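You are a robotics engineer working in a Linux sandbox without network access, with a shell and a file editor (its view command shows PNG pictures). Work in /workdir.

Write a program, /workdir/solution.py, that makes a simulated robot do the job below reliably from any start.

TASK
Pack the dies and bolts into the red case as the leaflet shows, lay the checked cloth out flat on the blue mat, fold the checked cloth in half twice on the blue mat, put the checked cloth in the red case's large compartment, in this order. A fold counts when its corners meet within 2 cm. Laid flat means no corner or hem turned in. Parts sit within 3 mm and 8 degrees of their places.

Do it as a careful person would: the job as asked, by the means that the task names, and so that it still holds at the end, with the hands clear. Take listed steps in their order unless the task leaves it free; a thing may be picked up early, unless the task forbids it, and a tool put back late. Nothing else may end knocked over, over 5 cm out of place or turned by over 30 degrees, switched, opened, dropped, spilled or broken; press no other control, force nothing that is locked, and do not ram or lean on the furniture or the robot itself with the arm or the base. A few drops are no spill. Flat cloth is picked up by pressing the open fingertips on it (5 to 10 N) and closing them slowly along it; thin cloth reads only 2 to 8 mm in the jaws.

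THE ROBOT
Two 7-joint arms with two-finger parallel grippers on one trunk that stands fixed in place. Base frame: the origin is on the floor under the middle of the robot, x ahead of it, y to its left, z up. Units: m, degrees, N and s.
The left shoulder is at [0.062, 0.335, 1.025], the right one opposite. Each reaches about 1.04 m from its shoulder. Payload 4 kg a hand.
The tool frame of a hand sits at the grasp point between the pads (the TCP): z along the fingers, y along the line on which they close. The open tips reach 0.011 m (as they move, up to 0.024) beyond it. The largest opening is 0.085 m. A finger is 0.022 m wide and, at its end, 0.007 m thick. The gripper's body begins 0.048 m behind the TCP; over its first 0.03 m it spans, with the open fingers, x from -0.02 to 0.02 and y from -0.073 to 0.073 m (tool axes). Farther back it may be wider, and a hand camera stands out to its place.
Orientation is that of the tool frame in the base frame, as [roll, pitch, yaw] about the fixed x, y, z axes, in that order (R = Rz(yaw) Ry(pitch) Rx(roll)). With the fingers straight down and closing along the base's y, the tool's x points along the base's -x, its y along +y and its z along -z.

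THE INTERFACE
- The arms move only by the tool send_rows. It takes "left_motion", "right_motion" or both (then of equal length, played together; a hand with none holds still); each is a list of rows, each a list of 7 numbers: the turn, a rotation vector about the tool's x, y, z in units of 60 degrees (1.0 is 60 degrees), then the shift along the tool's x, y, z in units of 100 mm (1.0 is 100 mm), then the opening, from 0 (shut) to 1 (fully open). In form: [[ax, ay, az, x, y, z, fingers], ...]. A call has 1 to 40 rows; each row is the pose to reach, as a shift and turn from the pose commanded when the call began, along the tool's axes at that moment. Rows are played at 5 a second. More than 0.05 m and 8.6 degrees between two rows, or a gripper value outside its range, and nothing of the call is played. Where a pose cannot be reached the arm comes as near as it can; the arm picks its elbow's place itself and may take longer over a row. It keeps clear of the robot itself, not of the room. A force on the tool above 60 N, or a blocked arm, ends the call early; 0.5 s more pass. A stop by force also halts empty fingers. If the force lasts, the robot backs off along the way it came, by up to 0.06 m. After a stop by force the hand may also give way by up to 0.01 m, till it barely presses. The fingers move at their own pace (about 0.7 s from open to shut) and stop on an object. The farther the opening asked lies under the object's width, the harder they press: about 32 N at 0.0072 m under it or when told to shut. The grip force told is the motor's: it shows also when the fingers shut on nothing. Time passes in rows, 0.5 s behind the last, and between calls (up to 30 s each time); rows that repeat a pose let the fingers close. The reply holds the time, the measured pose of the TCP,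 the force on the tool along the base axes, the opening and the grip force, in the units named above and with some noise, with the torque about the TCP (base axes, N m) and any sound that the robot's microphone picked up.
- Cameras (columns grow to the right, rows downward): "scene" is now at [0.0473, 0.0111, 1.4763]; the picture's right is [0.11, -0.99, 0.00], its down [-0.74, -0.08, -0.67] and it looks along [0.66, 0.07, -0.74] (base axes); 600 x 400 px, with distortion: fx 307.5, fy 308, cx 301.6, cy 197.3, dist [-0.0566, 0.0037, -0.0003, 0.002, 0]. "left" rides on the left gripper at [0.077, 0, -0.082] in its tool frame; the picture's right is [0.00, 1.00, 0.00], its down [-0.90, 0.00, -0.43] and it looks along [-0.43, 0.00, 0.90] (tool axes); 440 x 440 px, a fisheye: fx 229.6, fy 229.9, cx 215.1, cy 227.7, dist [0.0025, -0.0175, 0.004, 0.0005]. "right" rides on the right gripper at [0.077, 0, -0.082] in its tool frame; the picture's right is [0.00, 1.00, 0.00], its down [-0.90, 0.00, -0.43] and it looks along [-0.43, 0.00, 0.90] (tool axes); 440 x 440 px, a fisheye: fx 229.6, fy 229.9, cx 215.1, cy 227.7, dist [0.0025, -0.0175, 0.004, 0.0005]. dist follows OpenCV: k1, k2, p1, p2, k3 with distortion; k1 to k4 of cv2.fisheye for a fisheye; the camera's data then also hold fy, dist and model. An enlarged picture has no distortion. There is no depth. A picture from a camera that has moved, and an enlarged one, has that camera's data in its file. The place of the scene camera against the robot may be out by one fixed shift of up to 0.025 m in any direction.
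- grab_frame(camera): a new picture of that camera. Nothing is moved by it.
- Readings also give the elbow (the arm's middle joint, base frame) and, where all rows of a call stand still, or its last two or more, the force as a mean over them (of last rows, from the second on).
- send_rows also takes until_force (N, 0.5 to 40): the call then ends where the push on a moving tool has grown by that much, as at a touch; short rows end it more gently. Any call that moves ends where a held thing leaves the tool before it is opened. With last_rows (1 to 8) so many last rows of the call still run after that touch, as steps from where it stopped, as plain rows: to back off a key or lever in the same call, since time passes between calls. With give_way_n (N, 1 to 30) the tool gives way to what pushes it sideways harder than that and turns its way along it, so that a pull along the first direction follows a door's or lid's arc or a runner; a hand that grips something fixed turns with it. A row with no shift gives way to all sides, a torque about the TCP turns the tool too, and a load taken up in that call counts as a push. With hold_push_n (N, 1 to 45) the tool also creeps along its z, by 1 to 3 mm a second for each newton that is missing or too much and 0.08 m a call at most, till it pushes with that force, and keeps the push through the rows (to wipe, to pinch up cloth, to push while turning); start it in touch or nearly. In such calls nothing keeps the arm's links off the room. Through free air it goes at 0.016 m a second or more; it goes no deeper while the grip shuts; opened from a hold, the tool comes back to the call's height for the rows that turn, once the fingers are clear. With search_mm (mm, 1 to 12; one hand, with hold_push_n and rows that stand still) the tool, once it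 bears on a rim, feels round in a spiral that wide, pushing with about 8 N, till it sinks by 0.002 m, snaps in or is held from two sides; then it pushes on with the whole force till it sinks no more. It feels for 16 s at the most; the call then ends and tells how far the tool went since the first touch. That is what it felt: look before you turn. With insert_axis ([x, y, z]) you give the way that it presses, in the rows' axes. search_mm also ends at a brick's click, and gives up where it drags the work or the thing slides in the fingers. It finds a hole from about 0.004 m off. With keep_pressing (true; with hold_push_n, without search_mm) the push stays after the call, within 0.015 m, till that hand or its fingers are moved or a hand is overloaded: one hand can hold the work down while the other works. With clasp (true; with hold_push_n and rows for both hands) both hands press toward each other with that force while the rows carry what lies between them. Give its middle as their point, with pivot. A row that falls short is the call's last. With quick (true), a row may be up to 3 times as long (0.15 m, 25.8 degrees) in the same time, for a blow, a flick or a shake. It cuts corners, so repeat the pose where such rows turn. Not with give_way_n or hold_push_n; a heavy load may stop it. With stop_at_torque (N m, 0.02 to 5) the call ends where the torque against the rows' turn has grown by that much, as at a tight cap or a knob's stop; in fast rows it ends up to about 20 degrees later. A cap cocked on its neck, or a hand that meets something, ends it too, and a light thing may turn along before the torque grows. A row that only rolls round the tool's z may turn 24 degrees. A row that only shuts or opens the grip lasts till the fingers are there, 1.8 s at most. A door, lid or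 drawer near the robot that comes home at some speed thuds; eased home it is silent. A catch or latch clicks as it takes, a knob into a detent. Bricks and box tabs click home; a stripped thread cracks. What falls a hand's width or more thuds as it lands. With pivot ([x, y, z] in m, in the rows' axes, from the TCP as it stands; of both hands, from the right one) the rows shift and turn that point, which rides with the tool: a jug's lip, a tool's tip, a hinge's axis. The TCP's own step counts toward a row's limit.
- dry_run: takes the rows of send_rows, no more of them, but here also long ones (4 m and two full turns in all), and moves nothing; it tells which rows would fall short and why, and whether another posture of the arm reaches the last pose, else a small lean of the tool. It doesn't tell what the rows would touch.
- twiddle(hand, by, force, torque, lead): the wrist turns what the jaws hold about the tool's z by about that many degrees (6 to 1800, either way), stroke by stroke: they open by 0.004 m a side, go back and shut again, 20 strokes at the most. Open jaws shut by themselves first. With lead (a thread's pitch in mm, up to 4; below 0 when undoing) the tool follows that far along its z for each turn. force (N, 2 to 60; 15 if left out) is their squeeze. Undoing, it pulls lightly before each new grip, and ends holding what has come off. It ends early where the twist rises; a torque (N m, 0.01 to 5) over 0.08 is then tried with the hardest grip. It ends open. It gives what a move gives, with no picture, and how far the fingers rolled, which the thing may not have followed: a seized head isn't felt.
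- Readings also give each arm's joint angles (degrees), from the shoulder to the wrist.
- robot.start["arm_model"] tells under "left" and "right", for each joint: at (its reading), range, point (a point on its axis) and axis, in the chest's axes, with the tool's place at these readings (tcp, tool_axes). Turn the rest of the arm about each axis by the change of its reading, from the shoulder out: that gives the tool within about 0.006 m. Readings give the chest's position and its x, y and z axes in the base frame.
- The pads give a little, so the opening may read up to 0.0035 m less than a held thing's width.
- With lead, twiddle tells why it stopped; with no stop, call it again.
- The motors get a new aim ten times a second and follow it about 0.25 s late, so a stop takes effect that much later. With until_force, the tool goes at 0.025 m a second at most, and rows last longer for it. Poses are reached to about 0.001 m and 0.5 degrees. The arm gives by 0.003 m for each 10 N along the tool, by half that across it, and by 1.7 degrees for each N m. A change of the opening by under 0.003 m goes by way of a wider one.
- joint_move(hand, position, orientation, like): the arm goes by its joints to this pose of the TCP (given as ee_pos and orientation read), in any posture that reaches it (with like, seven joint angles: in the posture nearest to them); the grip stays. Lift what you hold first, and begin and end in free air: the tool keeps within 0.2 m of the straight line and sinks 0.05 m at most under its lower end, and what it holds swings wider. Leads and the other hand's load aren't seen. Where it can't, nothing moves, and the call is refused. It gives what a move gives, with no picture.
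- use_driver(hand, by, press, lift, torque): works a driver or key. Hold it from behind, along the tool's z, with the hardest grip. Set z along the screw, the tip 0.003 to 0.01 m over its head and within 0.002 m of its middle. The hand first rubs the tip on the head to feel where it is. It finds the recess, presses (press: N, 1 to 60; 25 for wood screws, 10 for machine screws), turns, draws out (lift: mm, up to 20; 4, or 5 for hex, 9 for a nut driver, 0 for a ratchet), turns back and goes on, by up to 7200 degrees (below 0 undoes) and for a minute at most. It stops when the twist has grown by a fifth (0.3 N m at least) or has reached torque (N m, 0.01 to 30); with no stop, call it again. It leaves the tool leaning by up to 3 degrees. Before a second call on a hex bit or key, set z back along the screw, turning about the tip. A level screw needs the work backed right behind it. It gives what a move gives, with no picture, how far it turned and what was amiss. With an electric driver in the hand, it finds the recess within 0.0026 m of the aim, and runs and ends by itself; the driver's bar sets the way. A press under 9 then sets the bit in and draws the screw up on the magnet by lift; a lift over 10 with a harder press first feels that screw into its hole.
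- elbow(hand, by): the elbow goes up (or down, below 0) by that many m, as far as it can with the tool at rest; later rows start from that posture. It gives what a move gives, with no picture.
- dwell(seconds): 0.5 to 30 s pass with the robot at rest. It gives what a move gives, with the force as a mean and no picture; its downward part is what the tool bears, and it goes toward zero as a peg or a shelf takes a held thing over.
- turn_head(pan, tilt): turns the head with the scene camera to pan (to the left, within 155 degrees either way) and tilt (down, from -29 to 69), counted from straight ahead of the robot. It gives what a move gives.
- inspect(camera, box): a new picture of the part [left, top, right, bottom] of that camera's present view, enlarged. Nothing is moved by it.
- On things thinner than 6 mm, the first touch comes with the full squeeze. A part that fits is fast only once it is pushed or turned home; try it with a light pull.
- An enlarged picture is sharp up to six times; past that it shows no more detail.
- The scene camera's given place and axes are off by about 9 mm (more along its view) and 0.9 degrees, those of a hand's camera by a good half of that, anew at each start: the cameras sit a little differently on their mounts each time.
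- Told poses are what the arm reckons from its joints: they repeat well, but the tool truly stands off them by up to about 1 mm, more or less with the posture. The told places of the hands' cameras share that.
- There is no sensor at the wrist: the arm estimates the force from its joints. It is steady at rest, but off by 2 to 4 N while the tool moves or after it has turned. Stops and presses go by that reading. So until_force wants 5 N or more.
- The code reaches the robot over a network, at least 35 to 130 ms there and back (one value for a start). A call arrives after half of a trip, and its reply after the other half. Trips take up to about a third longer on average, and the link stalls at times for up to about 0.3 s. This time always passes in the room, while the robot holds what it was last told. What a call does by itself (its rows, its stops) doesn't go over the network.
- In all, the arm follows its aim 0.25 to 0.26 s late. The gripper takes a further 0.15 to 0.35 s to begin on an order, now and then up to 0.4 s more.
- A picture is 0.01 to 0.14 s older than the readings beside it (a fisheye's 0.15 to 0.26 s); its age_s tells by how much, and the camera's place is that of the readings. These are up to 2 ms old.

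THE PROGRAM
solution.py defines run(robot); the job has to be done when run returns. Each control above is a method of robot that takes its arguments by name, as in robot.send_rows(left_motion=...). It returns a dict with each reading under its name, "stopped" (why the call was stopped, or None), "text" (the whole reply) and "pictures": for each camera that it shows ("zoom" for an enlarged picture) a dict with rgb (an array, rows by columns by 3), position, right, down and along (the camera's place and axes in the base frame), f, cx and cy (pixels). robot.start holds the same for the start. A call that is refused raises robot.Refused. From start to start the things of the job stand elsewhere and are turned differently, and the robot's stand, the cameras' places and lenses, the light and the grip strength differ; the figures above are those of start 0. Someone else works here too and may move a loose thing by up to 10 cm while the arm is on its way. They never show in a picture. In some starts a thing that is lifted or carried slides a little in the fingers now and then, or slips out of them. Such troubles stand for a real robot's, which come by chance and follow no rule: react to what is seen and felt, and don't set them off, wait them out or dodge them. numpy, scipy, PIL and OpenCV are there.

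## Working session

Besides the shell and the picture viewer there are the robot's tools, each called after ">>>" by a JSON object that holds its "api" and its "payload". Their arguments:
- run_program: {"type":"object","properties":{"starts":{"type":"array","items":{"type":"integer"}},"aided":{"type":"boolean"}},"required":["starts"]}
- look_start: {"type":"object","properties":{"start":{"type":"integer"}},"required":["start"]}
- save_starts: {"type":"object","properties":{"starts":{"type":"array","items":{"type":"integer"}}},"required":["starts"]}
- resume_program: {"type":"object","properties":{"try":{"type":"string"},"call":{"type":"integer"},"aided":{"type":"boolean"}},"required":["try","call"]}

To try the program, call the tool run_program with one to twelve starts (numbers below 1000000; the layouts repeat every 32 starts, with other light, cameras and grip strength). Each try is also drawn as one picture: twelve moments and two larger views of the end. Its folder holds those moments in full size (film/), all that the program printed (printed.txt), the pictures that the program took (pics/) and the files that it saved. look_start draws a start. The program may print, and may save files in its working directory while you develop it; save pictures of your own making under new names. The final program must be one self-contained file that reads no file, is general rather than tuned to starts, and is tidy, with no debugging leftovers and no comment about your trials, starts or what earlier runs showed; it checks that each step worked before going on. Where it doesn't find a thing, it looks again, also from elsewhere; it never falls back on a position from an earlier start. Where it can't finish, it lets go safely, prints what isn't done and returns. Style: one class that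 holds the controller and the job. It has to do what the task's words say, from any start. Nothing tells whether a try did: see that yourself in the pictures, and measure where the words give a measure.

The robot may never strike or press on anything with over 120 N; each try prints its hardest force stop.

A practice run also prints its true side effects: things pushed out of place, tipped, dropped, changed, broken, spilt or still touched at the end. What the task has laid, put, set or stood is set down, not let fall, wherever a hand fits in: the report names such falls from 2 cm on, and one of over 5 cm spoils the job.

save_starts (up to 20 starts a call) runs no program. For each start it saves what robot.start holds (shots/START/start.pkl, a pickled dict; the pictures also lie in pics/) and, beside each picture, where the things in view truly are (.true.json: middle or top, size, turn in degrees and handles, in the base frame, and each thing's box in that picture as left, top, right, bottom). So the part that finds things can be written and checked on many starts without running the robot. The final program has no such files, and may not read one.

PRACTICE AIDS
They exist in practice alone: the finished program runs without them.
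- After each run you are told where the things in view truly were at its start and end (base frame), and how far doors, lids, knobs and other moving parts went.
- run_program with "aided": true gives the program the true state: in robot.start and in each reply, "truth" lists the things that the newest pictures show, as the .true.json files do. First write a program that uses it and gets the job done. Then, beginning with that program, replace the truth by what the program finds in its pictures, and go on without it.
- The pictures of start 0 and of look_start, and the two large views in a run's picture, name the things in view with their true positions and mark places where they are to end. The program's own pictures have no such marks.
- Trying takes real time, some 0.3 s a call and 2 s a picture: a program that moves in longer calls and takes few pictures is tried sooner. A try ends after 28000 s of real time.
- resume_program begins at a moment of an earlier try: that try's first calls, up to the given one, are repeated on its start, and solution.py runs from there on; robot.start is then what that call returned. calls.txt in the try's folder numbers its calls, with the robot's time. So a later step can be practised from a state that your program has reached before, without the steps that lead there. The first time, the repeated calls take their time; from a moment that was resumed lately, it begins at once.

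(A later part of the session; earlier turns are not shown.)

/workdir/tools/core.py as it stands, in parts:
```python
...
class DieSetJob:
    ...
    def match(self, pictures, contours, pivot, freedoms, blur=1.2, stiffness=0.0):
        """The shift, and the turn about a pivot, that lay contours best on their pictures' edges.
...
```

>>> {"api": "run_program", "payload": {"starts": [511,496,499,481,483,498,490,510,504,484,494,485], "aided": true}}

```text
start 511: the program ran to its end; ended at 2124 s after 762 calls; force stops 0; side effects: dc cloth is still touched; picture: runs/065_start511/film.png
truly, at the start (base frame, m): small socket die middle [0.592, 0.407, 0.751], turned 93.0 degrees; small spigot die middle [0.743, 0.113, 0.753], turned -1.0 degrees; medium socket die middle [0.581, 0.355, 0.752], turned -95.0 degrees; medium spigot die middle [0.644, 0.247, 0.753], turned 115.0 degrees; large socket die middle [0.499, 0.439, 0.753], turned 64.0 degrees; large spigot die middle [0.569, 0.126, 0.755], turned -131.0 degrees; die bolt middle [0.748, 0.274, 0.761], turned 23.0 degrees; die bolt middle [0.584, 0.454, 0.761], turned -6.0 degrees; checked cloth middle [0.821, 0.282, 0.756], its own corners [[0.828, 0.369, 0.746], [0.877, 0.321, 0.746], [0.741, 0.187, 0.743], [0.778, 0.346, 0.741]], 26% lying open; blue mat top [0.697, 0.06, 0.742], turned -90.0 degrees; red case's large compartment top [0.629, -0.245, 0.744], turned -90.0 degrees
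truly, at the end (base frame, m): small socket die middle [0.809, -0.179, 0.755], turned -72.0 degrees; small spigot die middle [0.75, -0.18, 0.755], turned -36.0 degrees; medium socket die middle [0.81, -0.231, 0.756], turned -142.0 degrees; medium spigot die middle [0.75, -0.232, 0.756], turned 81.0 degrees; large socket die middle [0.81, -0.293, 0.757], turned -9.0 degrees; large spigot die middle [0.751, -0.294, 0.757], turned -167.0 degrees; die bolt middle [0.78, -0.205, 0.765], turned -52.0 degrees; die bolt middle [0.779, -0.26, 0.765], turned -121.0 degrees; checked cloth middle [0.692, 0.061, 0.747], its own corners [[0.84, 0.141, 0.748], [0.59, 0.183, 0.764], [0.585, -0.006, 0.745], [0.78, -0.027, 0.757]], 72% lying open; blue mat top [0.697, 0.06, 0.742], turned -90.0 degrees; red case's large compartment top [0.626, -0.243, 0.744], turned -89.0 degrees; red die case middle [0.689, -0.242, 0.752], turned -89.0 degrees; leaflet middle [1.073, -0.003, 0.873], turned -84.0 degrees

start 496: the program ran to its end; ended at 1443 s after 610 calls; force stops 0; side effects: dc cloth is still touched; picture: runs/065_start496/film.png
truly, at the start (base frame, m): small socket die middle [0.557, 0.199, 0.753], turned -48.0 degrees; small spigot die middle [0.703, 0.174, 0.753], turned -117.0 degrees; medium socket die middle [0.72, 0.44, 0.752], turned 180.0 degrees; medium spigot die middle [0.659, 0.263, 0.752], turned 118.0 degrees; large socket die middle [0.555, 0.328, 0.753], turned -102.0 degrees; large spigot die middle [0.63, 0.431, 0.753], turned 102.0 degrees; die bolt middle [0.61, 0.308, 0.761], turned 154.0 degrees; die bolt middle [0.747, 0.266, 0.746], turned -31.0 degrees; checked cloth middle [0.828, 0.323, 0.758], its own corners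 [[0.821, 0.414, 0.741], [0.879, 0.381, 0.742], [0.772, 0.229, 0.743], [0.722, 0.326, 0.741]], 30% lying open; blue mat top [0.697, 0.06, 0.742], turned -90.0 degrees; red case's large compartment top [0.629, -0.245, 0.744], turned -90.0 degrees; red die case middle [0.692, -0.245, 0.752], turned -90.0 degrees
truly, at the end (base frame, m): small socket die middle [0.812, -0.184, 0.755], turned -130.0 degrees; small spigot die middle [0.752, -0.184, 0.755], turned -158.0 degrees; medium socket die middle [0.812, -0.236, 0.756], turned 100.0 degrees; medium spigot die middle [0.753, -0.236, 0.756], turned 114.0 degrees; large socket die middle [0.811, -0.298, 0.757], turned -153.0 degrees; large spigot die middle [0.752, -0.298, 0.757], turned 46.0 degrees; die bolt middle [0.783, -0.265, 0.765], turned 95.0 degrees; die bolt middle [0.782, -0.209, 0.765], turned 171.0 degrees; checked cloth middle [0.628, 0.063, 0.746], its own corners [[0.591, -0.047, 0.761], [0.602, -0.061, 0.765], [0.569, 0.193, 0.753], [0.574, 0.183, 0.752]], 44% lying open; blue mat top [0.697, 0.06, 0.742], turned -90.0 degrees; red case's large compartment top [0.629, -0.246, 0.744], turned -90.0 degrees; red die case middle [0.692, -0.246, 0.752], turned -90.0 degrees
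The parts are packed, and the cloth lies folded in the case.

start 499: the program ran to its end; ended at 1347 s after 561 calls; force stops 0; side effects: dc cloth is still touched; picture: runs/065_start499/film.png
truly, at the start (base frame, m): small socket die middle [0.553, 0.272, 0.751], turned -146.0 degrees; small spigot die middle [0.67, 0.214, 0.753], turned -39.0 degrees; medium socket die middle [0.661, 0.447, 0.752], turned -75.0 degrees; medium spigot die middle [0.739, 0.26, 0.752], turned -175.0 degrees; large socket die middle [0.555, 0.43, 0.753], turned 38.0 degrees; large spigot die middle [0.589, 0.361, 0.753], turned -172.0 degrees; die bolt middle [0.54, 0.339, 0.761], turned -66.0 degrees; die bolt middle [0.74, 0.351, 0.761], turned 126.0 degrees; checked cloth middle [0.824, 0.358, 0.757], its own corners [[0.784, 0.428, 0.742], [0.849, 0.425, 0.744], [0.789, 0.257, 0.741], [0.74, 0.379, 0.741]], 26% lying open; blue mat top [0.697, 0.06, 0.742], turned -90.0 degrees; red case's large compartment top [0.629, -0.245, 0.744], turned -90.0 degrees
truly, at the end (base frame, m): small socket die middle [0.812, -0.184, 0.755], turned -124.0 degrees; small spigot die middle [0.753, -0.184, 0.755], turned -82.0 degrees; medium socket die middle [0.811, -0.237, 0.756], turned -171.0 degrees; medium spigot die middle [0.753, -0.237, 0.756], turned 136.0 degrees; large socket die middle [0.812, -0.298, 0.757], turned -62.0 degrees; large spigot die middle [0.753, -0.299, 0.757], turned 97.0 degrees; die bolt middle [0.782, -0.21, 0.765], turned -125.0 degrees; die bolt middle [0.783, -0.265, 0.765], turned 76.0 degrees; checked cloth middle [0.685, 0.03, 0.744], its own corners [[0.556, 0.157, 0.743], [0.805, 0.163, 0.75], [0.824, -0.096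, 0.753], [0.562, -0.105, 0.743]], 94% lying open; blue mat top [0.697, 0.06, 0.742], turned -90.0 degrees; red case's large compartment top [0.629, -0.248, 0.744], turned -90.0 degrees; red die case middle [0.692, -0.247, 0.752], turned -90.0 degrees; leaflet middle [1.029, -0.057, 0.873], turned -84.0 degrees
The parts are packed, and the cloth lies folded in the case.

start 481: the program ran to its end; ended at 1358 s after 561 calls; force stops 0; side effects: dc cloth is still touched; picture: runs/065_start481/film.png
truly, at the start (base frame, m): small socket die middle [0.167, 0.716, 0.751], turned -154.0 degrees; small spigot die middle [0.481, 0.532, 0.753], turned 2.0 degrees; medium socket die middle [0.358, 0.434, 0.754], turned 153.0 degrees; medium spigot die middle [0.104, 0.66, 0.752], turned 18.0 degrees; large socket die middle [0.258, 0.803, 0.753], turned 177.0 degrees; large spigot die middle [0.2, 0.635, 0.753], turned -6.0 degrees; die bolt middle [0.233, 0.566, 0.761], turned 160.0 degrees; die bolt middle [0.391, 0.56, 0.763], turned -30.0 degrees; checked cloth middle [0.35, 0.816, 0.755], its own corners [[0.283, 0.87, 0.746], [0.345, 0.889, 0.745], [0.389, 0.705, 0.741], [0.277, 0.795, 0.768]], 28% lying open; blue mat top [0.486, 0.5, 0.742], turned -45.0 degrees; red case's large compartment top [0.653, 0.236, 0.744], turned -45.0 degrees
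truly, at the end (base frame, m): small socket die middle [0.74, 0.409, 0.755], turned 3.0 degrees; small spigot die middle [0.698, 0.367, 0.755], turned 10.0 degrees; medium socket die middle [0.777, 0.373, 0.756], turned 79.0 degrees; medium spigot die middle [0.735, 0.33, 0.756], turned -138.0 degrees; large socket die middle [0.82, 0.329, 0.757], turned 21.0 degrees; large spigot die middle [0.779, 0.287, 0.757], turned -149.0 degrees; die bolt middle [0.736, 0.37, 0.765], turned -173.0 degrees; die bolt middle [0.777, 0.33, 0.765], turned -18.0 degrees; checked cloth middle [0.392, 0.503, 0.748], its own corners [[0.304, 0.492, 0.749], [0.317, 0.486, 0.745], [0.308, 0.494, 0.743], [0.31, 0.495, 0.759]], 21% lying open; blue mat top [0.486, 0.5, 0.742], turned -45.0 degrees; red case's large compartment top [0.656, 0.234, 0.744], turned -44.0 degrees; red die case middle [0.7, 0.279, 0.752], turned -44.0 degrees; leaflet middle [0.698, 0.784, 0.873], turned -26.0 degrees
The parts are packed, and the cloth lies folded in the case.

start 483: the program ran to its end; ended at 1657 s after 723 calls; force stops 0; side effects: dc cloth is still touched; picture: runs/065_start483/film.png
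truly, at the start (base frame, m): small socket die middle [0.595, -0.172, 0.751], turned 19.0 degrees; small spigot die middle [0.677, -0.402, 0.753], turned -65.0 degrees; medium socket die middle [0.712, -0.081, 0.752], turned -159.0 degrees; medium spigot die middle [0.572, -0.36, 0.754], turned 55.0 degrees; large socket die middle [0.49, -0.336, 0.755], turned -139.0 degrees; large spigot die middle [0.645, -0.203, 0.753], turned -49.0 degrees; die bolt middle [0.696, -0.169, 0.761], turned 50.0 degrees; die bolt middle [0.654, -0.267, 0.761], turned 162.0 degrees; checked cloth middle [0.81, -0.406, 0.758], its own corners [[0.845, -0.317, 0.749], [0.862, -0.386, 0.743], [0.704, -0.448, 0.743], [0.797, -0.326, 0.741]], 30% lying open; blue mat top [0.535, -0.45, 0.742], turned -135.0 degrees; red case's large compartment top [0.272, -0.618, 0.744], turned -135.0 degrees; red die case middle [0.316, -0.663, 0.752], turned -135.0 degrees
truly, at the end (base frame, m): small socket die middle [0.445, -0.704, 0.755], turned -44.0 degrees; small spigot die middle [0.403, -0.663, 0.755], turned -118.0 degrees; medium socket die middle [0.408, -0.741, 0.756], turned -79.0 degrees; medium spigot die middle [0.366, -0.699, 0.756], turned 7.0 degrees; large socket die middle [0.365, -0.785, 0.757], turned 169.0 degrees; large spigot die middle [0.323, -0.743, 0.757], turned -68.0 degrees; die bolt middle [0.406, -0.701, 0.765], turned -91.0 degrees; die bolt middle [0.367, -0.741, 0.765], turned 113.0 degrees; checked cloth middle [0.522, -0.407, 0.747], its own corners [[0.528, -0.564, 0.743], [0.676, -0.401, 0.745], [0.54, -0.259, 0.743], [0.389, -0.413, 0.742]], 73% lying open; blue mat top [0.535, -0.45, 0.742], turned -135.0 degrees; red case's large compartment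 top [0.271, -0.619, 0.744], turned -135.0 degrees; red die case middle [0.316, -0.663, 0.752], turned -135.0 degrees; leaflet middle [0.753, -0.76, 0.873], turned -125.0 degrees

start 498: the program ran to its end; ended at 1345 s after 554 calls; force stops 0; side effects: dc cloth is still touched; picture: runs/065_start498/film.png
truly, at the start (base frame, m): small socket die middle [0.76, 0.406, 0.751], turned 179.0 degrees; small spigot die middle [0.739, 0.215, 0.753], turned 76.0 degrees; medium socket die middle [0.724, 0.281, 0.752], turned 1.0 degrees; medium spigot die middle [0.519, 0.275, 0.752], turned -100.0 degrees; large socket die middle [0.553, 0.435, 0.753], turned 13.0 degrees; large spigot die middle [0.575, 0.113, 0.755], turned -175.0 degrees; die bolt middle [0.654, 0.207, 0.763], turned -161.0 degrees; die bolt middle [0.695, 0.445, 0.761], turned -9.0 degrees; checked cloth middle [0.839, 0.365, 0.757], its own corners [[0.802, 0.459, 0.75], [0.872, 0.425, 0.744], [0.803, 0.25, 0.741], [0.766, 0.377, 0.741]], 22% lying open; blue mat top [0.697, 0.06, 0.742], turned -90.0 degrees; red case's large compartment top [0.629, -0.245, 0.744], turned -90.0 degrees; red die case middle [0.692, -0.245, 0.752], turned -90.0 degrees
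truly, at the end (base frame, m): small socket die middle [0.812, -0.184, 0.755], turned 93.0 degrees; small spigot die middle [0.753, -0.183, 0.755], turned 20.0 degrees; medium socket die middle [0.813, -0.235, 0.756], turned -82.0 degrees; medium spigot die middle [0.752, -0.235, 0.756], turned -100.0 degrees; large socket die middle [0.812, -0.298, 0.757], turned -105.0 degrees; large spigot die middle [0.753, -0.297, 0.757], turned 147.0 degrees; die bolt middle [0.782, -0.265, 0.765], turned 163.0 degrees; die bolt middle [0.783, -0.21, 0.765], turned -87.0 degrees; checked cloth middle [0.626, 0.136, 0.748], its own corners [[0.564, 0.195, 0.743], [0.562, 0.188, 0.75], [0.562, 0.198, 0.754], [0.565, 0.19, 0.746]], 21% lying open; blue mat top [0.697, 0.06, 0.742], turned -90.0 degrees; red case's large compartment top [0.629, -0.245, 0.744], turned -90.0 degrees; red die case middle [0.692, -0.245, 0.752], turned -90.0 degrees; leaflet middle [1.03, 0.023, 0.873], turned -90.0 degrees

start 490: the program ran to its end; ended at 1473 s after 627 calls; force stops 0; side effects: dc cloth is still touched; picture: runs/065_start490/film.png
truly, at the start (base frame, m): small socket die middle [0.77, 0.423, 0.751], turned -173.0 degrees; small spigot die middle [0.54, 0.462, 0.751], turned 65.0 degrees; medium socket die middle [0.685, 0.281, 0.752], turned -1.0 degrees; medium spigot die middle [0.612, 0.355, 0.752], turned -17.0 degrees; large socket die middle [0.522, 0.399, 0.753], turned -17.0 degrees; large spigot die middle [0.663, 0.187, 0.755], turned 98.0 degrees; die bolt middle [0.595, 0.261, 0.761], turned -132.0 degrees; die bolt middle [0.691, 0.434, 0.761], turned -51.0 degrees; checked cloth middle [0.805, 0.379, 0.755], its own corners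 [[0.787, 0.463, 0.743], [0.849, 0.435, 0.744], [0.772, 0.26, 0.741], [0.702, 0.401, 0.744]], 30% lying open; blue mat top [0.697, 0.06, 0.742], turned -90.0 degrees; red case's large compartment top [0.629, -0.245, 0.744], turned -90.0 degrees; red die case middle [0.692, -0.245, 0.752], turned -90.0 degrees
truly, at the end (base frame, m): small socket die middle [0.811, -0.184, 0.755], turned -113.0 degrees; small spigot die middle [0.752, -0.186, 0.755], turned -73.0 degrees; medium socket die middle [0.811, -0.237, 0.756], turned -26.0 degrees; medium spigot die middle [0.753, -0.238, 0.756], turned -37.0 degrees; large socket die middle [0.812, -0.299, 0.757], turned 169.0 degrees; large spigot die middle [0.753, -0.3, 0.757], turned 60.0 degrees; die bolt middle [0.782, -0.267, 0.765], turned -174.0 degrees; die bolt middle [0.782, -0.21, 0.765], turned 156.0 degrees; checked cloth middle [0.792, 0.044, 0.75], its own corners [[0.784, 0.163, 0.742], [0.715, -0.049, 0.746], [0.706, -0.036, 0.749], [0.859, 0.149, 0.743]], 34% lying open; blue mat top [0.697, 0.06, 0.742], turned -90.0 degrees; red case's large compartment top [0.628, -0.25, 0.744], turned -89.0 degrees; red die case middle [0.691, -0.249, 0.752], turned -89.0 degrees; leaflet middle [1.072, -0.04, 0.873], turned -73.0 degrees
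The parts are packed, and the cloth lies folded in the case.

start 510: the program ran to its end; ended at 1340 s after 599 calls; force stops 0; side effects: dc cloth is still touched; picture: runs/065_start510/film.png
truly, at the start (base frame, m): small socket die middle [0.704, 0.459, 0.751], turned -117.0 degrees; small spigot die middle [0.741, 0.282, 0.751], turned 76.0 degrees; medium socket die middle [0.762, 0.196, 0.754], turned 164.0 degrees; medium spigot die middle [0.541, 0.307, 0.752], turned -42.0 degrees; large socket die middle [0.548, 0.436, 0.753], turned 26.0 degrees; large spigot die middle [0.586, 0.37, 0.753], turned 7.0 degrees; die bolt middle [0.669, 0.353, 0.765], turned 69.0 degrees; die bolt middle [0.668, 0.185, 0.763], turned 135.0 degrees; checked cloth middle [0.839, 0.272, 0.758], its own corners [[0.821, 0.362, 0.748], [0.869, 0.321, 0.741], [0.783, 0.168, 0.743], [0.77, 0.333, 0.741]], 32% lying open; blue mat top [0.697, 0.06, 0.742], turned -90.0 degrees; red case's large compartment top [0.629, -0.245, 0.744], turned -90.0 degrees; red die case middle [0.692, -0.245, 0.752], turned -90.0 degrees
truly, at the end (base frame, m): small socket die middle [0.812, -0.184, 0.755], turned -104.0 degrees; small spigot die middle [0.753, -0.184, 0.755], turned 58.0 degrees; medium socket die middle [0.812, -0.236, 0.756], turned 103.0 degrees; medium spigot die middle [0.752, -0.236, 0.756], turned -115.0 degrees; large socket die middle [0.812, -0.297, 0.757], turned -28.0 degrees; large spigot die middle [0.753, -0.298, 0.757], turned -117.0 degrees; die bolt middle [0.782, -0.21, 0.765], turned 0.0 degrees; die bolt middle [0.782, -0.265, 0.765], turned 100.0 degrees; checked cloth middle [0.627, 0.064, 0.745], its own corners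 [[0.587, -0.067, 0.743], [0.571, 0.18, 0.748], [0.568, 0.194, 0.747], [0.58, -0.065, 0.743]], 47% lying open; blue mat top [0.697, 0.06, 0.742], turned -90.0 degrees; red case's large compartment top [0.629, -0.246, 0.744], turned -90.0 degrees; red die case middle [0.692, -0.246, 0.752], turned -90.0 degrees; leaflet middle [1.026, 0.026, 0.873], turned -90.0 degrees
The parts are packed, and the cloth lies folded in the case.

start 504: the program ran to its end; ended at 1415 s after 586 calls; force stops 0; side effects: dc cloth is still touched; picture: runs/065_start504/film.png
truly, at the start (base frame, m): small socket die middle [0.588, 0.481, 0.751], turned 87.0 degrees; small spigot die middle [0.729, 0.53, 0.751], turned 86.0 degrees; medium socket die middle [0.775, 0.285, 0.754], turned 89.0 degrees; medium spigot die middle [0.732, 0.398, 0.752], turned -48.0 degrees; large socket die middle [0.665, 0.207, 0.755], turned 115.0 degrees; large spigot die middle [0.599, 0.422, 0.753], turned 150.0 degrees; die bolt middle [0.647, 0.512, 0.761], turned -145.0 degrees; die bolt middle [0.558, 0.532, 0.761], turned -76.0 degrees; checked cloth middle [0.853, 0.429, 0.757], its own corners [[0.823, 0.515, 0.747], [0.883, 0.501, 0.745], [0.844, 0.3, 0.743], [0.748, 0.436, 0.745]], 31% lying open; blue mat top [0.697, 0.16, 0.742], turned -90.0 degrees; red case's large compartment top [0.629, -0.145, 0.744], turned -90.0 degrees
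truly, at the end (base frame, m): small socket die middle [0.812, -0.084, 0.755], turned 27.0 degrees; small spigot die middle [0.753, -0.084, 0.755], turned 18.0 degrees; medium socket die middle [0.811, -0.136, 0.756], turned 75.0 degrees; medium spigot die middle [0.754, -0.136, 0.756], turned -130.0 degrees; large socket die middle [0.812, -0.198, 0.757], turned 84.0 degrees; large spigot die middle [0.752, -0.198, 0.757], turned 120.0 degrees; die bolt middle [0.782, -0.164, 0.765], turned 137.0 degrees; die bolt middle [0.783, -0.109, 0.765], turned -157.0 degrees; checked cloth middle [0.657, 0.198, 0.751], its own corners [[0.616, 0.179, 0.743], [0.724, 0.107, 0.743], [0.667, 0.096, 0.743], [0.618, 0.208, 0.743]], 30% lying open; blue mat top [0.697, 0.16, 0.742], turned -90.0 degrees; red case's large compartment top [0.629, -0.146, 0.744], turned -90.0 degrees; red die case middle [0.692, -0.146, 0.752], turned -90.0 degrees; leaflet middle [1.048, 0.065, 0.873], turned -88.0 degrees
The parts are packed, and the cloth lies folded in the case.

start 484: the program ran to its end; ended at 1608 s after 918 calls; force stops 0; side effects: none; picture: runs/065_start484/film.png
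truly, at the start (base frame, m): small socket die middle [0.692, 0.46, 0.751], turned -163.0 degrees; small spigot die middle [0.568, 0.158, 0.753], turned 110.0 degrees; medium socket die middle [0.516, 0.31, 0.752], turned 93.0 degrees; medium spigot die middle [0.736, 0.265, 0.752], turned -91.0 degrees; large socket die middle [0.615, 0.418, 0.753], turned -166.0 degrees; large spigot die middle [0.609, 0.29, 0.753], turned 169.0 degrees; die bolt middle [0.552, 0.371, 0.761], turned 34.0 degrees; die bolt middle [0.74, 0.352, 0.761], turned -72.0 degrees; checked cloth middle [0.851, 0.351, 0.758], its own corners [[0.829, 0.436, 0.744], [0.881, 0.409, 0.743], [0.794, 0.253, 0.741], [0.768, 0.373, 0.741]], 27% lying open; blue mat top [0.697, 0.06, 0.742], turned -90.0 degrees; red case's large compartment top [0.629, -0.245, 0.744], turned -90.0 degrees; red die case middle [0.692, -0.245, 0.752], turned -90.0 degrees
truly, at the end (base frame, m): small socket die middle [0.812, -0.183, 0.755], turned 121.0 degrees; small spigot die middle [0.753, -0.184, 0.755], turned 63.0 degrees; medium socket die middle [0.812, -0.236, 0.756], turned -1.0 degrees; medium spigot die middle [0.753, -0.235, 0.756], turned -65.0 degrees; large socket die middle [0.812, -0.297, 0.757], turned 124.0 degrees; large spigot die middle [0.752, -0.298, 0.757], turned 125.0 degrees; die bolt middle [0.783, -0.208, 0.765], turned -54.0 degrees; die bolt middle [0.783, -0.264, 0.765], turned -102.0 degrees; checked cloth middle [0.632, 0.13, 0.749], its own corners [[0.566, 0.187, 0.745], [0.572, 0.168, 0.774], [0.579, 0.192, 0.75], [0.573, 0.179, 0.757]], 24% lying open; blue mat top [0.697, 0.06, 0.742], turned -90.0 degrees; red case's large compartment top [0.629, -0.245, 0.744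], turned -90.0 degrees
Stopped because an arm is held up (row 1: the arm would meet the other arm; short by 0.031 m).  Not done: spreading, folding and stowing the cloth.

start 494: the program ran to its end; ended at 1239 s after 524 calls; force stops 0; side effects: dc cloth is still touched; picture: runs/065_start494/film.png
truly, at the start (base frame, m): small socket die middle [0.721, 0.234, 0.753], turned -137.0 degrees; small spigot die middle [0.597, 0.376, 0.751], turned 114.0 degrees; medium socket die middle [0.657, 0.446, 0.752], turned -139.0 degrees; medium spigot die middle [0.771, 0.403, 0.752], turned -63.0 degrees; large socket die middle [0.668, 0.078, 0.755], turned -157.0 degrees; large spigot die middle [0.624, 0.294, 0.753], turned 33.0 degrees; die bolt middle [0.668, 0.135, 0.763], turned -122.0 degrees; die bolt middle [0.523, 0.292, 0.761], turned -179.0 degrees; checked cloth middle [0.835, 0.364, 0.755], its own corners [[0.8, 0.456, 0.744], [0.867, 0.428, 0.745], [0.812, 0.236, 0.743], [0.796, 0.405, 0.741]], 22% lying open; blue mat top [0.697, 0.06, 0.742], turned -90.0 degrees; red case's large compartment top [0.629, -0.245, 0.744], turned -90.0 degrees
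truly, at the end (base frame, m): small socket die middle [0.811, -0.183, 0.755], turned 72.0 degrees; small spigot die middle [0.753, -0.183, 0.755], turned -3.0 degrees; medium socket die middle [0.812, -0.236, 0.756], turned 157.0 degrees; medium spigot die middle [0.752, -0.235, 0.756], turned -124.0 degrees; large socket die middle [0.812, -0.297, 0.757], turned 170.0 degrees; large spigot die middle [0.753, -0.297, 0.757], turned -41.0 degrees; die bolt middle [0.782, -0.265, 0.765], turned -154.0 degrees; die bolt middle [0.782, -0.209, 0.765], turned 108.0 degrees; checked cloth middle [0.453, 0.078, 0.843], its own corners [[0.463, 0.044, 0.699], [0.438, 0.184, 0.853], [0.546, 0.136, 0.836], [0.458, -0.039, 0.883]], 29% lying open; blue mat top [0.697, 0.06, 0.742], turned -90.0 degrees; red case's large compartment top [0.629, -0.246, 0.744], turned -90.0 degrees; red die case middle [0.692, -0.246, 0.752], turned -90.0 degrees
The parts are packed, and the cloth lies folded in the case.

start 485: the program ran to its end; ended at 1706 s after 758 calls; force stops 0; side effects: dc cloth is still touched; picture: runs/065_start485/film.png
truly, at the start (base frame, m): small socket die middle [0.592, -0.2, 0.751], turned 176.0 degrees; small spigot die middle [0.518, -0.204, 0.751], turned 150.0 degrees; medium socket die middle [0.492, -0.404, 0.754], turned -176.0 degrees; medium spigot die middle [0.487, -0.273, 0.754], turned 97.0 degrees; large socket die middle [0.663, -0.156, 0.753], turned 10.0 degrees; large spigot die middle [0.786, -0.28, 0.753], turned -60.0 degrees; die bolt middle [0.615, -0.281, 0.761], turned 22.0 degrees; die bolt middle [0.686, -0.209, 0.761], turned -25.0 degrees; checked cloth middle [0.815, -0.399, 0.759],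 its own corners [[0.868, -0.315, 0.744], [0.87, -0.389, 0.744], [0.72, -0.411, 0.741], [0.76, -0.322, 0.741]], 28% lying open; blue mat top [0.5, -0.486, 0.742], turned -135.0 degrees; red case's large compartment top [0.236, -0.653, 0.744], turned -135.0 degrees; red die case middle [0.281, -0.698, 0.752], turned -135.0 degrees; leaflet middle [0.756, -0.761, 0.873], turned -123.0 degrees
truly, at the end (base frame, m): small socket die middle [0.409, -0.739, 0.755], turned 110.0 degrees; small spigot die middle [0.368, -0.698, 0.755], turned 39.0 degrees; medium socket die middle [0.373, -0.777, 0.756], turned -147.0 degrees; medium spigot die middle [0.33, -0.735, 0.756], turned 33.0 degrees; large socket die middle [0.328, -0.82, 0.757], turned -9.0 degrees; large spigot die middle [0.286, -0.778, 0.757], turned -97.0 degrees; die bolt middle [0.372, -0.736, 0.765], turned 173.0 degrees; die bolt middle [0.331, -0.776, 0.765], turned -125.0 degrees; checked cloth middle [0.356, -0.397, 0.74], its own corners [[0.358, -0.329, 0.635], [0.432, -0.333, 0.742], [0.352, -0.404, 0.753], [0.252, -0.387, 0.733]], 36% lying open; blue mat top [0.5, -0.486, 0.742], turned -135.0 degrees; red case's large compartment top [0.236, -0.654, 0.744], turned -135.0 degrees; red die case middle [0.281, -0.698, 0.752], turned -135.0 degrees
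```

```bash
cd /workdir/tools; cat > seq.py <<'EOF'
"""one line per try: the sequence of cloth events"""
import sys,glob,re,ast,numpy as np
for d in sorted(glob.glob(f'/workdir/runs/{sys.argv[1]}_*')):
    if sys.argv[2:] and d[-3:] not in sys.argv[2:]: continue
    out=[];first=1
    for l in open(d+'/log.txt'):
        m=re.match(r'\[(\d+) (\d+)s (\d+)r\] (\w+) ?(.*)',l)
        if not m:
            if 'leant' in l or 'blocked' in l: out.append('!LEANT@'+l.split()[0][1:])
            continue
        n,t,r,k,a=m.groups()
        if k=='CLOTH':
            if first: out.append(f'<{t}s>'); first=0
            ar=a.split()[0]; o=np.array(ast.literal_eval(a[a.index('[['):a.index(']]')+2]))
            g=np.linalg.norm(o[:,None]-o,axis=-1).max()
            out.append(('-' if ar=='None' else str(round(float(ar)/.0702*100)))+(f'({g*1000:.0f})' if 0<g<.06 else ''))
        elif k=='RESULT': out.append(f'**{a[0]}@{n},{t}s**')
        elif k=='TROUBLE': out.append(f'[{n}:{a[:18]}]')
        elif k=='PINCH' and a.startswith('False'): out.append('x')
        elif k=='FOLD': out.append('F%d@%s'%(float(a.split()[1]),n))
        elif k in dict(PAIR=1,SMOOTH=1,TRAIL=1,TURN=1,STOW=1,WIPE=1): out.append(dict(PAIR='p',SMOOTH='s',TRAIL='t',TURN='G',STOW='S',WIPE='w')[k])
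    print(d[-3:],''.join(out))
EOF
python3 seq.py 065
```

```text
481 <436s>-t32px31p32p63p95s9898F92@28249G26(17)26(14)S0(13)**T@335,729s**-(13)t28p45p84s96s9898F84@40149G25(13)S0(18)**T@433,986s**-(18)t25p35p49p76p86p90s95s9898F80@52950G25(19)25(17)S
483 [123:an arm is held up ]t[355:an arm is held up ][416:an arm is held up ]<1089s>34p49p9797F-92@56949G25[588:forced]S0**F@601,1301s**-t42p38p77p92s96s94s98s98p96ss97ss97w91w79p77p
484 <483s>-t38p41p43p45p43p44p42p79px73p65p71p90s9798F-96@41249G[452:an arm is held up ][457:an arm is held up ][462:an arm is held up ][467:an arm is held up ][472:an arm is held up ][477:an arm is held up ][482:an arm is held up ][487:an arm is held up ][492:an arm is held up ][497:an arm is held up ][502:an arm is held up ][507:an arm is held up ][512:an arm is held up ][517:an arm is held up ][522:an arm is held up ][527:an arm is held up ][532:an arm is held up ][537:an arm is held up ][542:an arm is held up ][547:an arm is held up ][552:an arm is held up ][557:an arm is held up ][562:an arm is held up ][567:an arm is held up ][572:an arm is held up ][577:an arm is held up ][582:an arm is held up ][587:an arm is held up ][592:an arm is held up ][597:an arm is held up ][602:an arm is held up ][607:an arm is held up ][612:an arm is held up ][617:an arm is held up ][622:an arm is held up ][627:an arm is held up ][632:an arm is held up ][637:an arm is held up ][642:an arm is held up ][647:an arm is held up ][652:an arm is held up ][657:an arm is held up ][662:an arm is held up ][667:an arm is held up ][672:an arm is held up ][677:an arm is held up ][682:an arm is held up ][687:an arm is held up ][692:an arm is held up ][697:an arm is held up ][702:an arm is held up ][707:an arm is held up ][712:an arm is held up ][717:an arm is held up ][722:an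 arm is held up ][727:an arm is held up ][732:an arm is held up ][737:an arm is held up ][742:an arm is held up ][747:an arm is held up ][752:an arm is held up ][757:an arm is held up ][762:an arm is held up ][767:an arm is held up ][772:an arm is held up ][777:an arm is held up ][782:an arm is held up ][787:an arm is held up ][792:an arm is held up ][797:an arm is held up ][802:an arm is held up ][807:an arm is held up ][812:an arm is held up ][817:an arm is held up ][822:an arm is held up ][827:an arm is held up ][832:an arm is held up ][837:an arm is held up ][842:an arm is held up ][847:an arm is held up ][852:an arm is held up ][857:an arm is held up ][862:an arm is held up ][867:an arm is held up ][872:an arm is held up ][877:an arm is held up ][882:an arm is held up ][887:an arm is held up ][892:an arm is held up ][897:an arm is held up ][902:an arm is held up ][907:an arm is held up ][912:an arm is held up ][917:an arm is held up ]
485 [235:an arm is held up ]tx[295:no plan bolt inf][299:no plan bolt inf][320:no plan bolt inf][421:the bolt does not ]t[520:an arm is held up ]<1288s>26t35p54p94ss96ss95ss97w78p93s95s9898F-83@68649G3233p41p25p
490 t<620s>28p43p9798F0@32950G25(28)[360:forced]S0(34)**T@373,807s**-(34)t16(53)t25p62p47p94s98s97p98s99s97w93s9696F-92@527x8889s9797F0@55349G25(20)S0(40)**F@594,1370s**-(40)t20t21p
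494 <412s>-t35p56p76p92s97s96p96s9797F-91@29349G25(21)24(19)S0(26)**F@340,732s**-(26)t37p39t28p47p92s9797F92@39449G26(22)26(23)25(28)S0(27)**T@458,1053s**-(27)t35p36p30p33p
496 [163:no plan bolt inf]<535s>-t36p46p47p74p94s9798F2@31050G24(32)25(31)S0(25)**T@359,845s**-(25)t45p61p87s88s94s95s9596F94@42449G29[459:forced]S0**F@472,1118s**-t43p76p68p87s90s89s9696F88@58449G
498 <442s>-t29p35p60p86p[277:there is no room f]28p54p51p42p61p88s91s92p9797F0@41449G3031px28p39p47p82s87s89p9797F89@50949G24(15)S
499 <444s>-t34p66p81s85s85s85p91s94s90p96s9797F1@36348G24(13)S0(20)**T@407,873s**-(20)t33p34p36p45p49p52p53p52p52p50p50p49p88s92s96s91s
504 <521s>3t38p63p81p9796F0@31049G25(12)25(12)25(14)S0(20)**T@352,773s**-(20)t45p78p92s93s90p9796F90@41450G24(41)24(41)S0(40)**F@463,1062s**-(40)t36p51p83s93s93s94s92p94s9799F2@53649G26(20)25(18)S0(18)**T@573,1367s**-(18)t34p
510 t<511s>24p63p87s85s94s94p9899F89@33049G3032p79p9696F91@39349G3031px28p59p88s95s9798F99@47450G26(17)26(19)S0(24)**T@528,1153s**-(24)t43p47p95s9798F2@57549G
511 [626:the bolt does not ]t<2004s>32p55p63p76p
```

```bash
cd /workdir/tools; cat > cg.py <<'EOF'
"""true corners at each step of the folds (mm, relative to the lowest corner)"""
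import sys,glob,re,ast,numpy as np
for d in sorted(glob.glob(f'/workdir/runs/{sys.argv[1]}_*')):
    if sys.argv[2:] and d[-3:] not in sys.argv[2:]: continue
    out=None
    for l in open(d+'/log.txt'):
        m=re.match(r'\[(\d+) (\d+)s (\d+)r\] (\w+) ?(.*)',l)
        if not m: continue
        n,t,r,k,a=m.groups(); sq=lambda s:re.sub(r'\s+',',',re.sub(r'\[\s+','[',s.replace('.','').replace(',','')))
        if k=='CURL':
            if out: print(*out)
            out=[d[-3:],n,sq(a)]
        elif out is None: continue
        elif k=='FOLD': out.append('F%d'%float(a.split()[1]))
        elif k=='OFF': out.append('off'+sq(a))
        elif k=='CLOTH':
            o=1000*np.array(ast.literal_eval(a[a.index('[['):a.index(']]')+2])); g=np.linalg.norm(o[:,None]-o,axis=-1)
            if g.max()<100:
                q=o[np.argsort(o[:,2])]; q[:,:2]-=q[0,:2].copy(); out.append('\n      @'+n+' '+' '.join('%d,%d,%d'%tuple(x) for x in q[1:].round())+' =%d/%d'%(np.linalg.norm((o[:,None]-o)[...,:2],axis=-1).max(),g.max()))
            else:
                for side in (o[o[:,1]>o[:,1].mean()],o[o[:,1]<o[:,1].mean()]):
                    if len(side)==2: side=side[np.argsort(side[:,2])]; out.append('(%d,%d z%d,%d)'%(*(side[1]-side[0])[:2],*side[:,2]))
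        elif k in('PAIR','TRAIL','SMOOTH','RESULT'): print(*out,k[0],a[:1] if k=='RESULT' else ''); out=None
    if out: print(*out)
EOF
python3 cg.py 065
```

```text
481 282 [4,4,4,4],[6,7,3,3] F92 (13,-4 z3,5) (-7,0 z8,10) 
      @317 -2,14,3 1,14,4 8,0,6 =17/17 off[-9,17],[-1,13] 
      @322 -2,10,3 2,7,5 7,0,6 =13/13 off[-4,0],[2,-3] 
      @335 -1,10,5 5,8,7 7,0,8 =12/13 R T
481 401 [4,4,4,4],[5,3,3,3] F84 (1,0 z3,8) (4,-3 z6,7) 
      @420 2,2,6 2,-4,13 6,-6,13 =8/13 off[1,-8],[3,-1] 
      @433 0,0,10 0,-14,15 2,-15,15 =15/17 R T
481 529 [4,4,4,4],[13,3,5,11] F80 (2,-14 z4,18) (14,2 z3,3) 
      @548 -1,-9,5 -6,7,7 -3,4,19 =16/19 off[-11,7],[-9,7] 
      @553 1,-12,6 -3,1,10 1,-4,20 =13/16 off[-7,-0],[-5,1]
483 569 [6,4,-6,4],[16,8,6,3] F-92 (-10,-7 z3,6) (-5,-8 z3,4) R F
484 412 [3,5,10,15],[3,3,14,16] F-96 (6,-9 z5,15) (12,-4 z3,12)
485 686 [4,5,4,7],[3,3,3,12] F-83 (13,-9 z6,10) (6,17 z3,13) P 
490 329 [3,5,5,3],[3,3,3,3] F0 (0,-2 z3,3) (-1,3 z3,3) 
      @360 0,-1,3 5,12,12 15,-14,17 =27/28 
      @373 0,0,5 3,2,15 3,-31,18 =33/33 R T
490 527 [3,7,12,6],[4,5,14,6] F-92 (-263,-6 z4,5) (-259,-13 z6,14) (-263,-6 z4,5) (-259,-13 z6,14) S 
490 553 [3,6,9,5],[4,5,14,6] F0 (0,-2 z4,6) (1,11 z4,15) 
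      @581 -2,0,3 2,0,4 6,-10,18 =12/19 off[-4,-6],[-1,-1] 
      @594 -6,-19,6 -3,-18,7 -5,-36,21 =36/39 R F
494 293 [3,3,8,12],[3,3,8,14] F-91 (2,-10 z3,10) (-2,1 z5,15) 
      @322 3,9,3 -1,-11,6 -7,0,7 =20/20 off[-9,6],[-8,1] 
      @327 6,6,3 -1,-8,8 -1,-11,8 =18/19 off[-4,-3],[5,4] 
      @340 4,-9,10 -3,-25,11 0,-12,11 =25/25 R F
494 394 [13,5,8,3],[14,5,4,3] F92 (2,-10 z5,15) (0,-4 z12,14) 
      @435 -1,-1,5 -15,16,6 -15,0,14 =22/22 off[-22,14],[-15,15] 
      @440 -12,10,6 -1,-2,8 -6,-11,12 =21/22 off[-15,2],[-11,10] 
      @445 -10,10,6 -1,-2,8 6,-12,12 =27/27 off[-8,1],[-9,10] 
      @458 -2,-13,11 -9,-2,12 -1,-26,16 =26/27 R T
496 310 [15,4,7,4],[3,3,6,3] F2 (3,-7 z3,4) (-2,-6 z3,8) 
      @341 -1,-3,4 28,9,8 8,-4,11 =31/31 off[0,2],[1,-2] 
      @346 -1,-3,4 8,-8,9 27,8,10 =30/30 off[-2,-3],[0,-2] 
      @359 -2,-12,6 11,-20,16 16,-7,19 =22/25 R T
496 424 [6,5,11,7],[3,4,10,4] F94 (0,-4 z5,6) (1,4 z3,3) 
      @459 -3,-2,4 -24,-94,13 -9,-30,25 =97/97 
      @472 -4,-3,8 -9,-88,11 0,-40,24 =88/88 R F
496 584 [4,5,5,12],[3,3,3,3] F88 (5,-12 z11,12) (-4,4 z3,4)
498 414 [4,5,4,4],[3,6,3,3] F0 (0,3 z3,6) (0,6 z4,5) P 
498 509 [4,3,4,8],[3,3,5,8] F89 (3,-5 z3,7) (2,-2 z3,6) 
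      @546 2,-4,7 -5,-11,11 -2,3,16 =14/15 off[-8,-5],[-5,6]
499 363 [9,4,4,5],[8,4,3,3] F1 (1,3 z3,6) (3,8 z3,4) 
      @394 1,4,5 0,-7,10 6,-3,14 =11/12 off[-2,-6],[2,-0] 
      @407 -1,-19,10 0,0,10 5,-14,18 =19/19 R T
504 310 [1,18,1,1],[3,19,3,4] F0 (3,-9 z4,19) (-1,-1 z3,4) 
      @329 0,1,6 -1,-5,6 -8,3,12 =10/12 off[-8,8],[-9,5] 
      @334 1,0,8 -2,-5,8 -6,-4,13 =8/11 off[-6,2],[-7,-0] 
      @339 2,0,8 -1,-5,9 -5,-9,14 =11/14 off[-7,-4],[-6,-6] 
      @352 1,-4,11 4,-3,12 -6,-17,15 =18/20 R T
504 414 [4,13,1,2],[3,13,4,3] F90 (2,-9 z3,4) (2,-4 z3,13) 
      @440 35,11,3 -1,-4,3 -2,4,20 =39/41 off[-6,12],[-6,8] 
      @445 -1,-5,4 37,9,9 4,-8,23 =40/40 off[-3,1],[-1,-2] 
      @463 2,12,6 27,-2,17 1,-20,30 =32/40 R F
504 536 [10,-99,42,3],[12,12,3,4] F2 (2,-5 z5,18) (2,7 z5,5) 
      @555 1,-14,5 3,-12,5 -11,-16,7 =19/19 off[-14,-5],[2,7] 
      @560 -3,-14,5 -5,-14,5 -6,-17,6 =18/18 off[-1,1],[9,9] 
      @573 2,-9,9 5,4,11 -1,-13,11 =18/18 R T
510 330 [3,3,4,15],[3,3,3,3] F89 (-3,4 z9,12) (-3,2 z8,8) P 
510 393 [3,5,13,7],[3,3,11,3] F91 (-1,-2 z7,8) (-3,3 z8,8) P 
510 474 [4,5,5,18],[3,3,4,3] F99 (-7,8 z12,14) (-7,1 z6,6) 
      @510 0,-12,5 -4,3,11 -8,-6,17 =15/17 off[-5,5],[-4,2] 
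      @515 0,-12,6 -1,-1,13 -4,-12,18 =12/18 off[-2,-3],[5,5] 
      @528 -4,2,10 -2,1,16 -9,-20,18 =22/24 R T
510 575 [2,6,4,3],[3,3,3,3] F2 (4,-13 z7,8) (-2,3 z3,3)
```

```bash
cd /workdir/tools; cat tv.py v.py; for r in 485:686 498:414 510:330 510:393 496:424 483:569; do s=${r%:*}; n=${r#*:}; echo $s $(awk -v n=$n '{k=substr($1,2)+0} k>n && k<n+32 && /\] (CLOTH|SCOOP|PINCH|TIGHT)/ {if ($4=="CLOTH") print $1,$4,$5; else {$2="";$3="";$1="";print}}' ../runs/065_start$s/log.txt); done
```

```text
# tv.py cols half_mm scale run_start:n[@x,y],... top views with true corners
import sys; from ld import *
ims=[];lab=[]; cols=int(sys.argv[1]); half=int(sys.argv[2])/1000; k=float(sys.argv[3])
for a in sys.argv[4:]:
    r,_,ix=a.partition(':'); d=f'/workdir/runs/{r.replace("_","_start")}'
    for n in ix.split(','):
        f=[f for f in sorted(glob.glob(d+'/p*.pkl')) if int(f[-7:-4])<=int(n)][-1]; s,p=load(f); t=s.true('checked cloth')[0]
        c=s.tt(t['centre'])[:2]; im=top(s,p,c,half,.001/k,.005)
        for i,q in enumerate(t['own_corners']):
            q=s.tt(q); u=((c+half-q[:2])*1000*k)[::-1].round().astype(int); cv2.circle(im,tuple(u),2,[(0,255,0),(0,255,255),(255,0,255),(255,255,0)][i],-1)
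            if t['lies_open']>.4: cv2.putText(im,'%d'%(q[2]*1000),tuple((u*.8+len(im)*.1).astype(int)),0,.4,(0,0,0),1)
        ims.append(im); lab.append(r[4:]+' '+f[-7:-4])
mont(ims,cols,'/workdir/view/a.png',1,lab)
# v.py cols size run_start:idx,idx ... raw pictures
import sys; from ld import *
ims=[];lab=[]
cols=int(sys.argv[1]); size=int(sys.argv[2])
for a in sys.argv[3:]:
    r,_,ix=a.partition(':'); d=glob.glob(f'/workdir/runs/{r.split("_")[0]}_start{r.split("_")[1]}')[0]
    fs=[f for f in sorted(glob.glob(d+'/p*.pkl')) if int(f[-7:-4])>=int(ix[:-1])] if ix.endswith('+') else [f'{d}/p{int(i):03d}.pkl' for i in ix.split(',')]
    for f in fs:
        s,p=load(f); im=bgr(p); k=size/max(im.shape); im=cv2.resize(im,None,fx=k,fy=k,interpolation=cv2.INTER_AREA)
        ims.append(im); lab.append(r+' '+f[-7:-4]+' '+'x'.join(map(str,p['rgb'].shape[1::-1])))
mont(ims,cols,'/workdir/view/a.png',1,lab)
485 PINCH True [0.0017, 0.0021] [707 CLOTH 0.0341 SCOOP right 0 0 1 1 PINCH True [0.0084]
498 PINCH True [0.0019, 0.0019] [433 CLOTH 0.0342 SCOOP left 0 0 1 1 PINCH True [0.0077] [444 CLOTH 0.0211
510 PINCH True [0.0017, 0.0017] [351 CLOTH 0.0346 SCOOP left 0 0 1 1 PINCH True [0.002]
510 PINCH True [0.002, 0.002] [408 CLOTH 0.0347 SCOOP left 0 0 1 1 PINCH True [0.0075] [422 CLOTH 0.0209 [424 CLOTH 0.0216
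496 PINCH True [0.0019, 0.0019] [444 CLOTH 0.0344 SCOOP left 0 0 1 1 PINCH True [0.0103]
483 PINCH True [0.0015, 0.0015] [577 CLOTH 0.0347 SCOOP right 0 0 1 1 PINCH True [0.0024] [588 CLOTH 0.0177 SCOOP right 0 0 1 1 PINCH True [0.0032]
```

```bash
cd /workdir/tools; python3 tv.py 5 115 1.2 065_485:722 065_498:444 065_510:368,422 065_496:459 065_483:588 065_490:360 065_496:346 065_504:445 065_494:445; for s in 481 490 494 496 498 499 504 510 485 483; do echo $s $(grep -A14 "\] TURN" ../runs/065_start$s/log.txt | grep -E "SCOOP|PINCH|CLOTH" | cut -d' ' -f1,4-9 | sed 's/\[\[.*//; s/^.*SCOOP//; s/PINCH True//; s/^.*CLOTH/C/'); done
```

```text
481 left 0 0 1 1 [309 [0.0028] left 0 0 1 1 [412 [0.0028] left 0 0 1 1 [540 [0.0028]
490 left 0 0 1 1 [352 [0.0028] left 0 0 1 1 [573 [0.0059]
494 left 0 0 1 1 [314 [0.0032] left 0 0 1 1 [423 [0.0032]
496 left 0 0 1 1 [333 [0.0031] left 0 0 1 1 [447 [0.0103] left 0 0 1 1
498 left 0 0 1 1 [436 [0.0077] left 0 0 1 1 [535 [0.0024]
499 left 0 0 1 1 [386 [0.0041]
504 left 0 0 1 1 [321 [0.004] left 0 0 1 1 [432 [0.0029] left 0 0 1 1 [547 [0.0096]
510 left 0 0 1 1 [354 [0.002] left 0 0 1 1 [411 [0.0075] left 0 0 1 1 [498 [0.0024] left 0 0 1 1 [599 [0.0024]
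485 right 0 0 1 1 [710 [0.0084]
483 right 0 0 1 1 [580 [0.0024]
```

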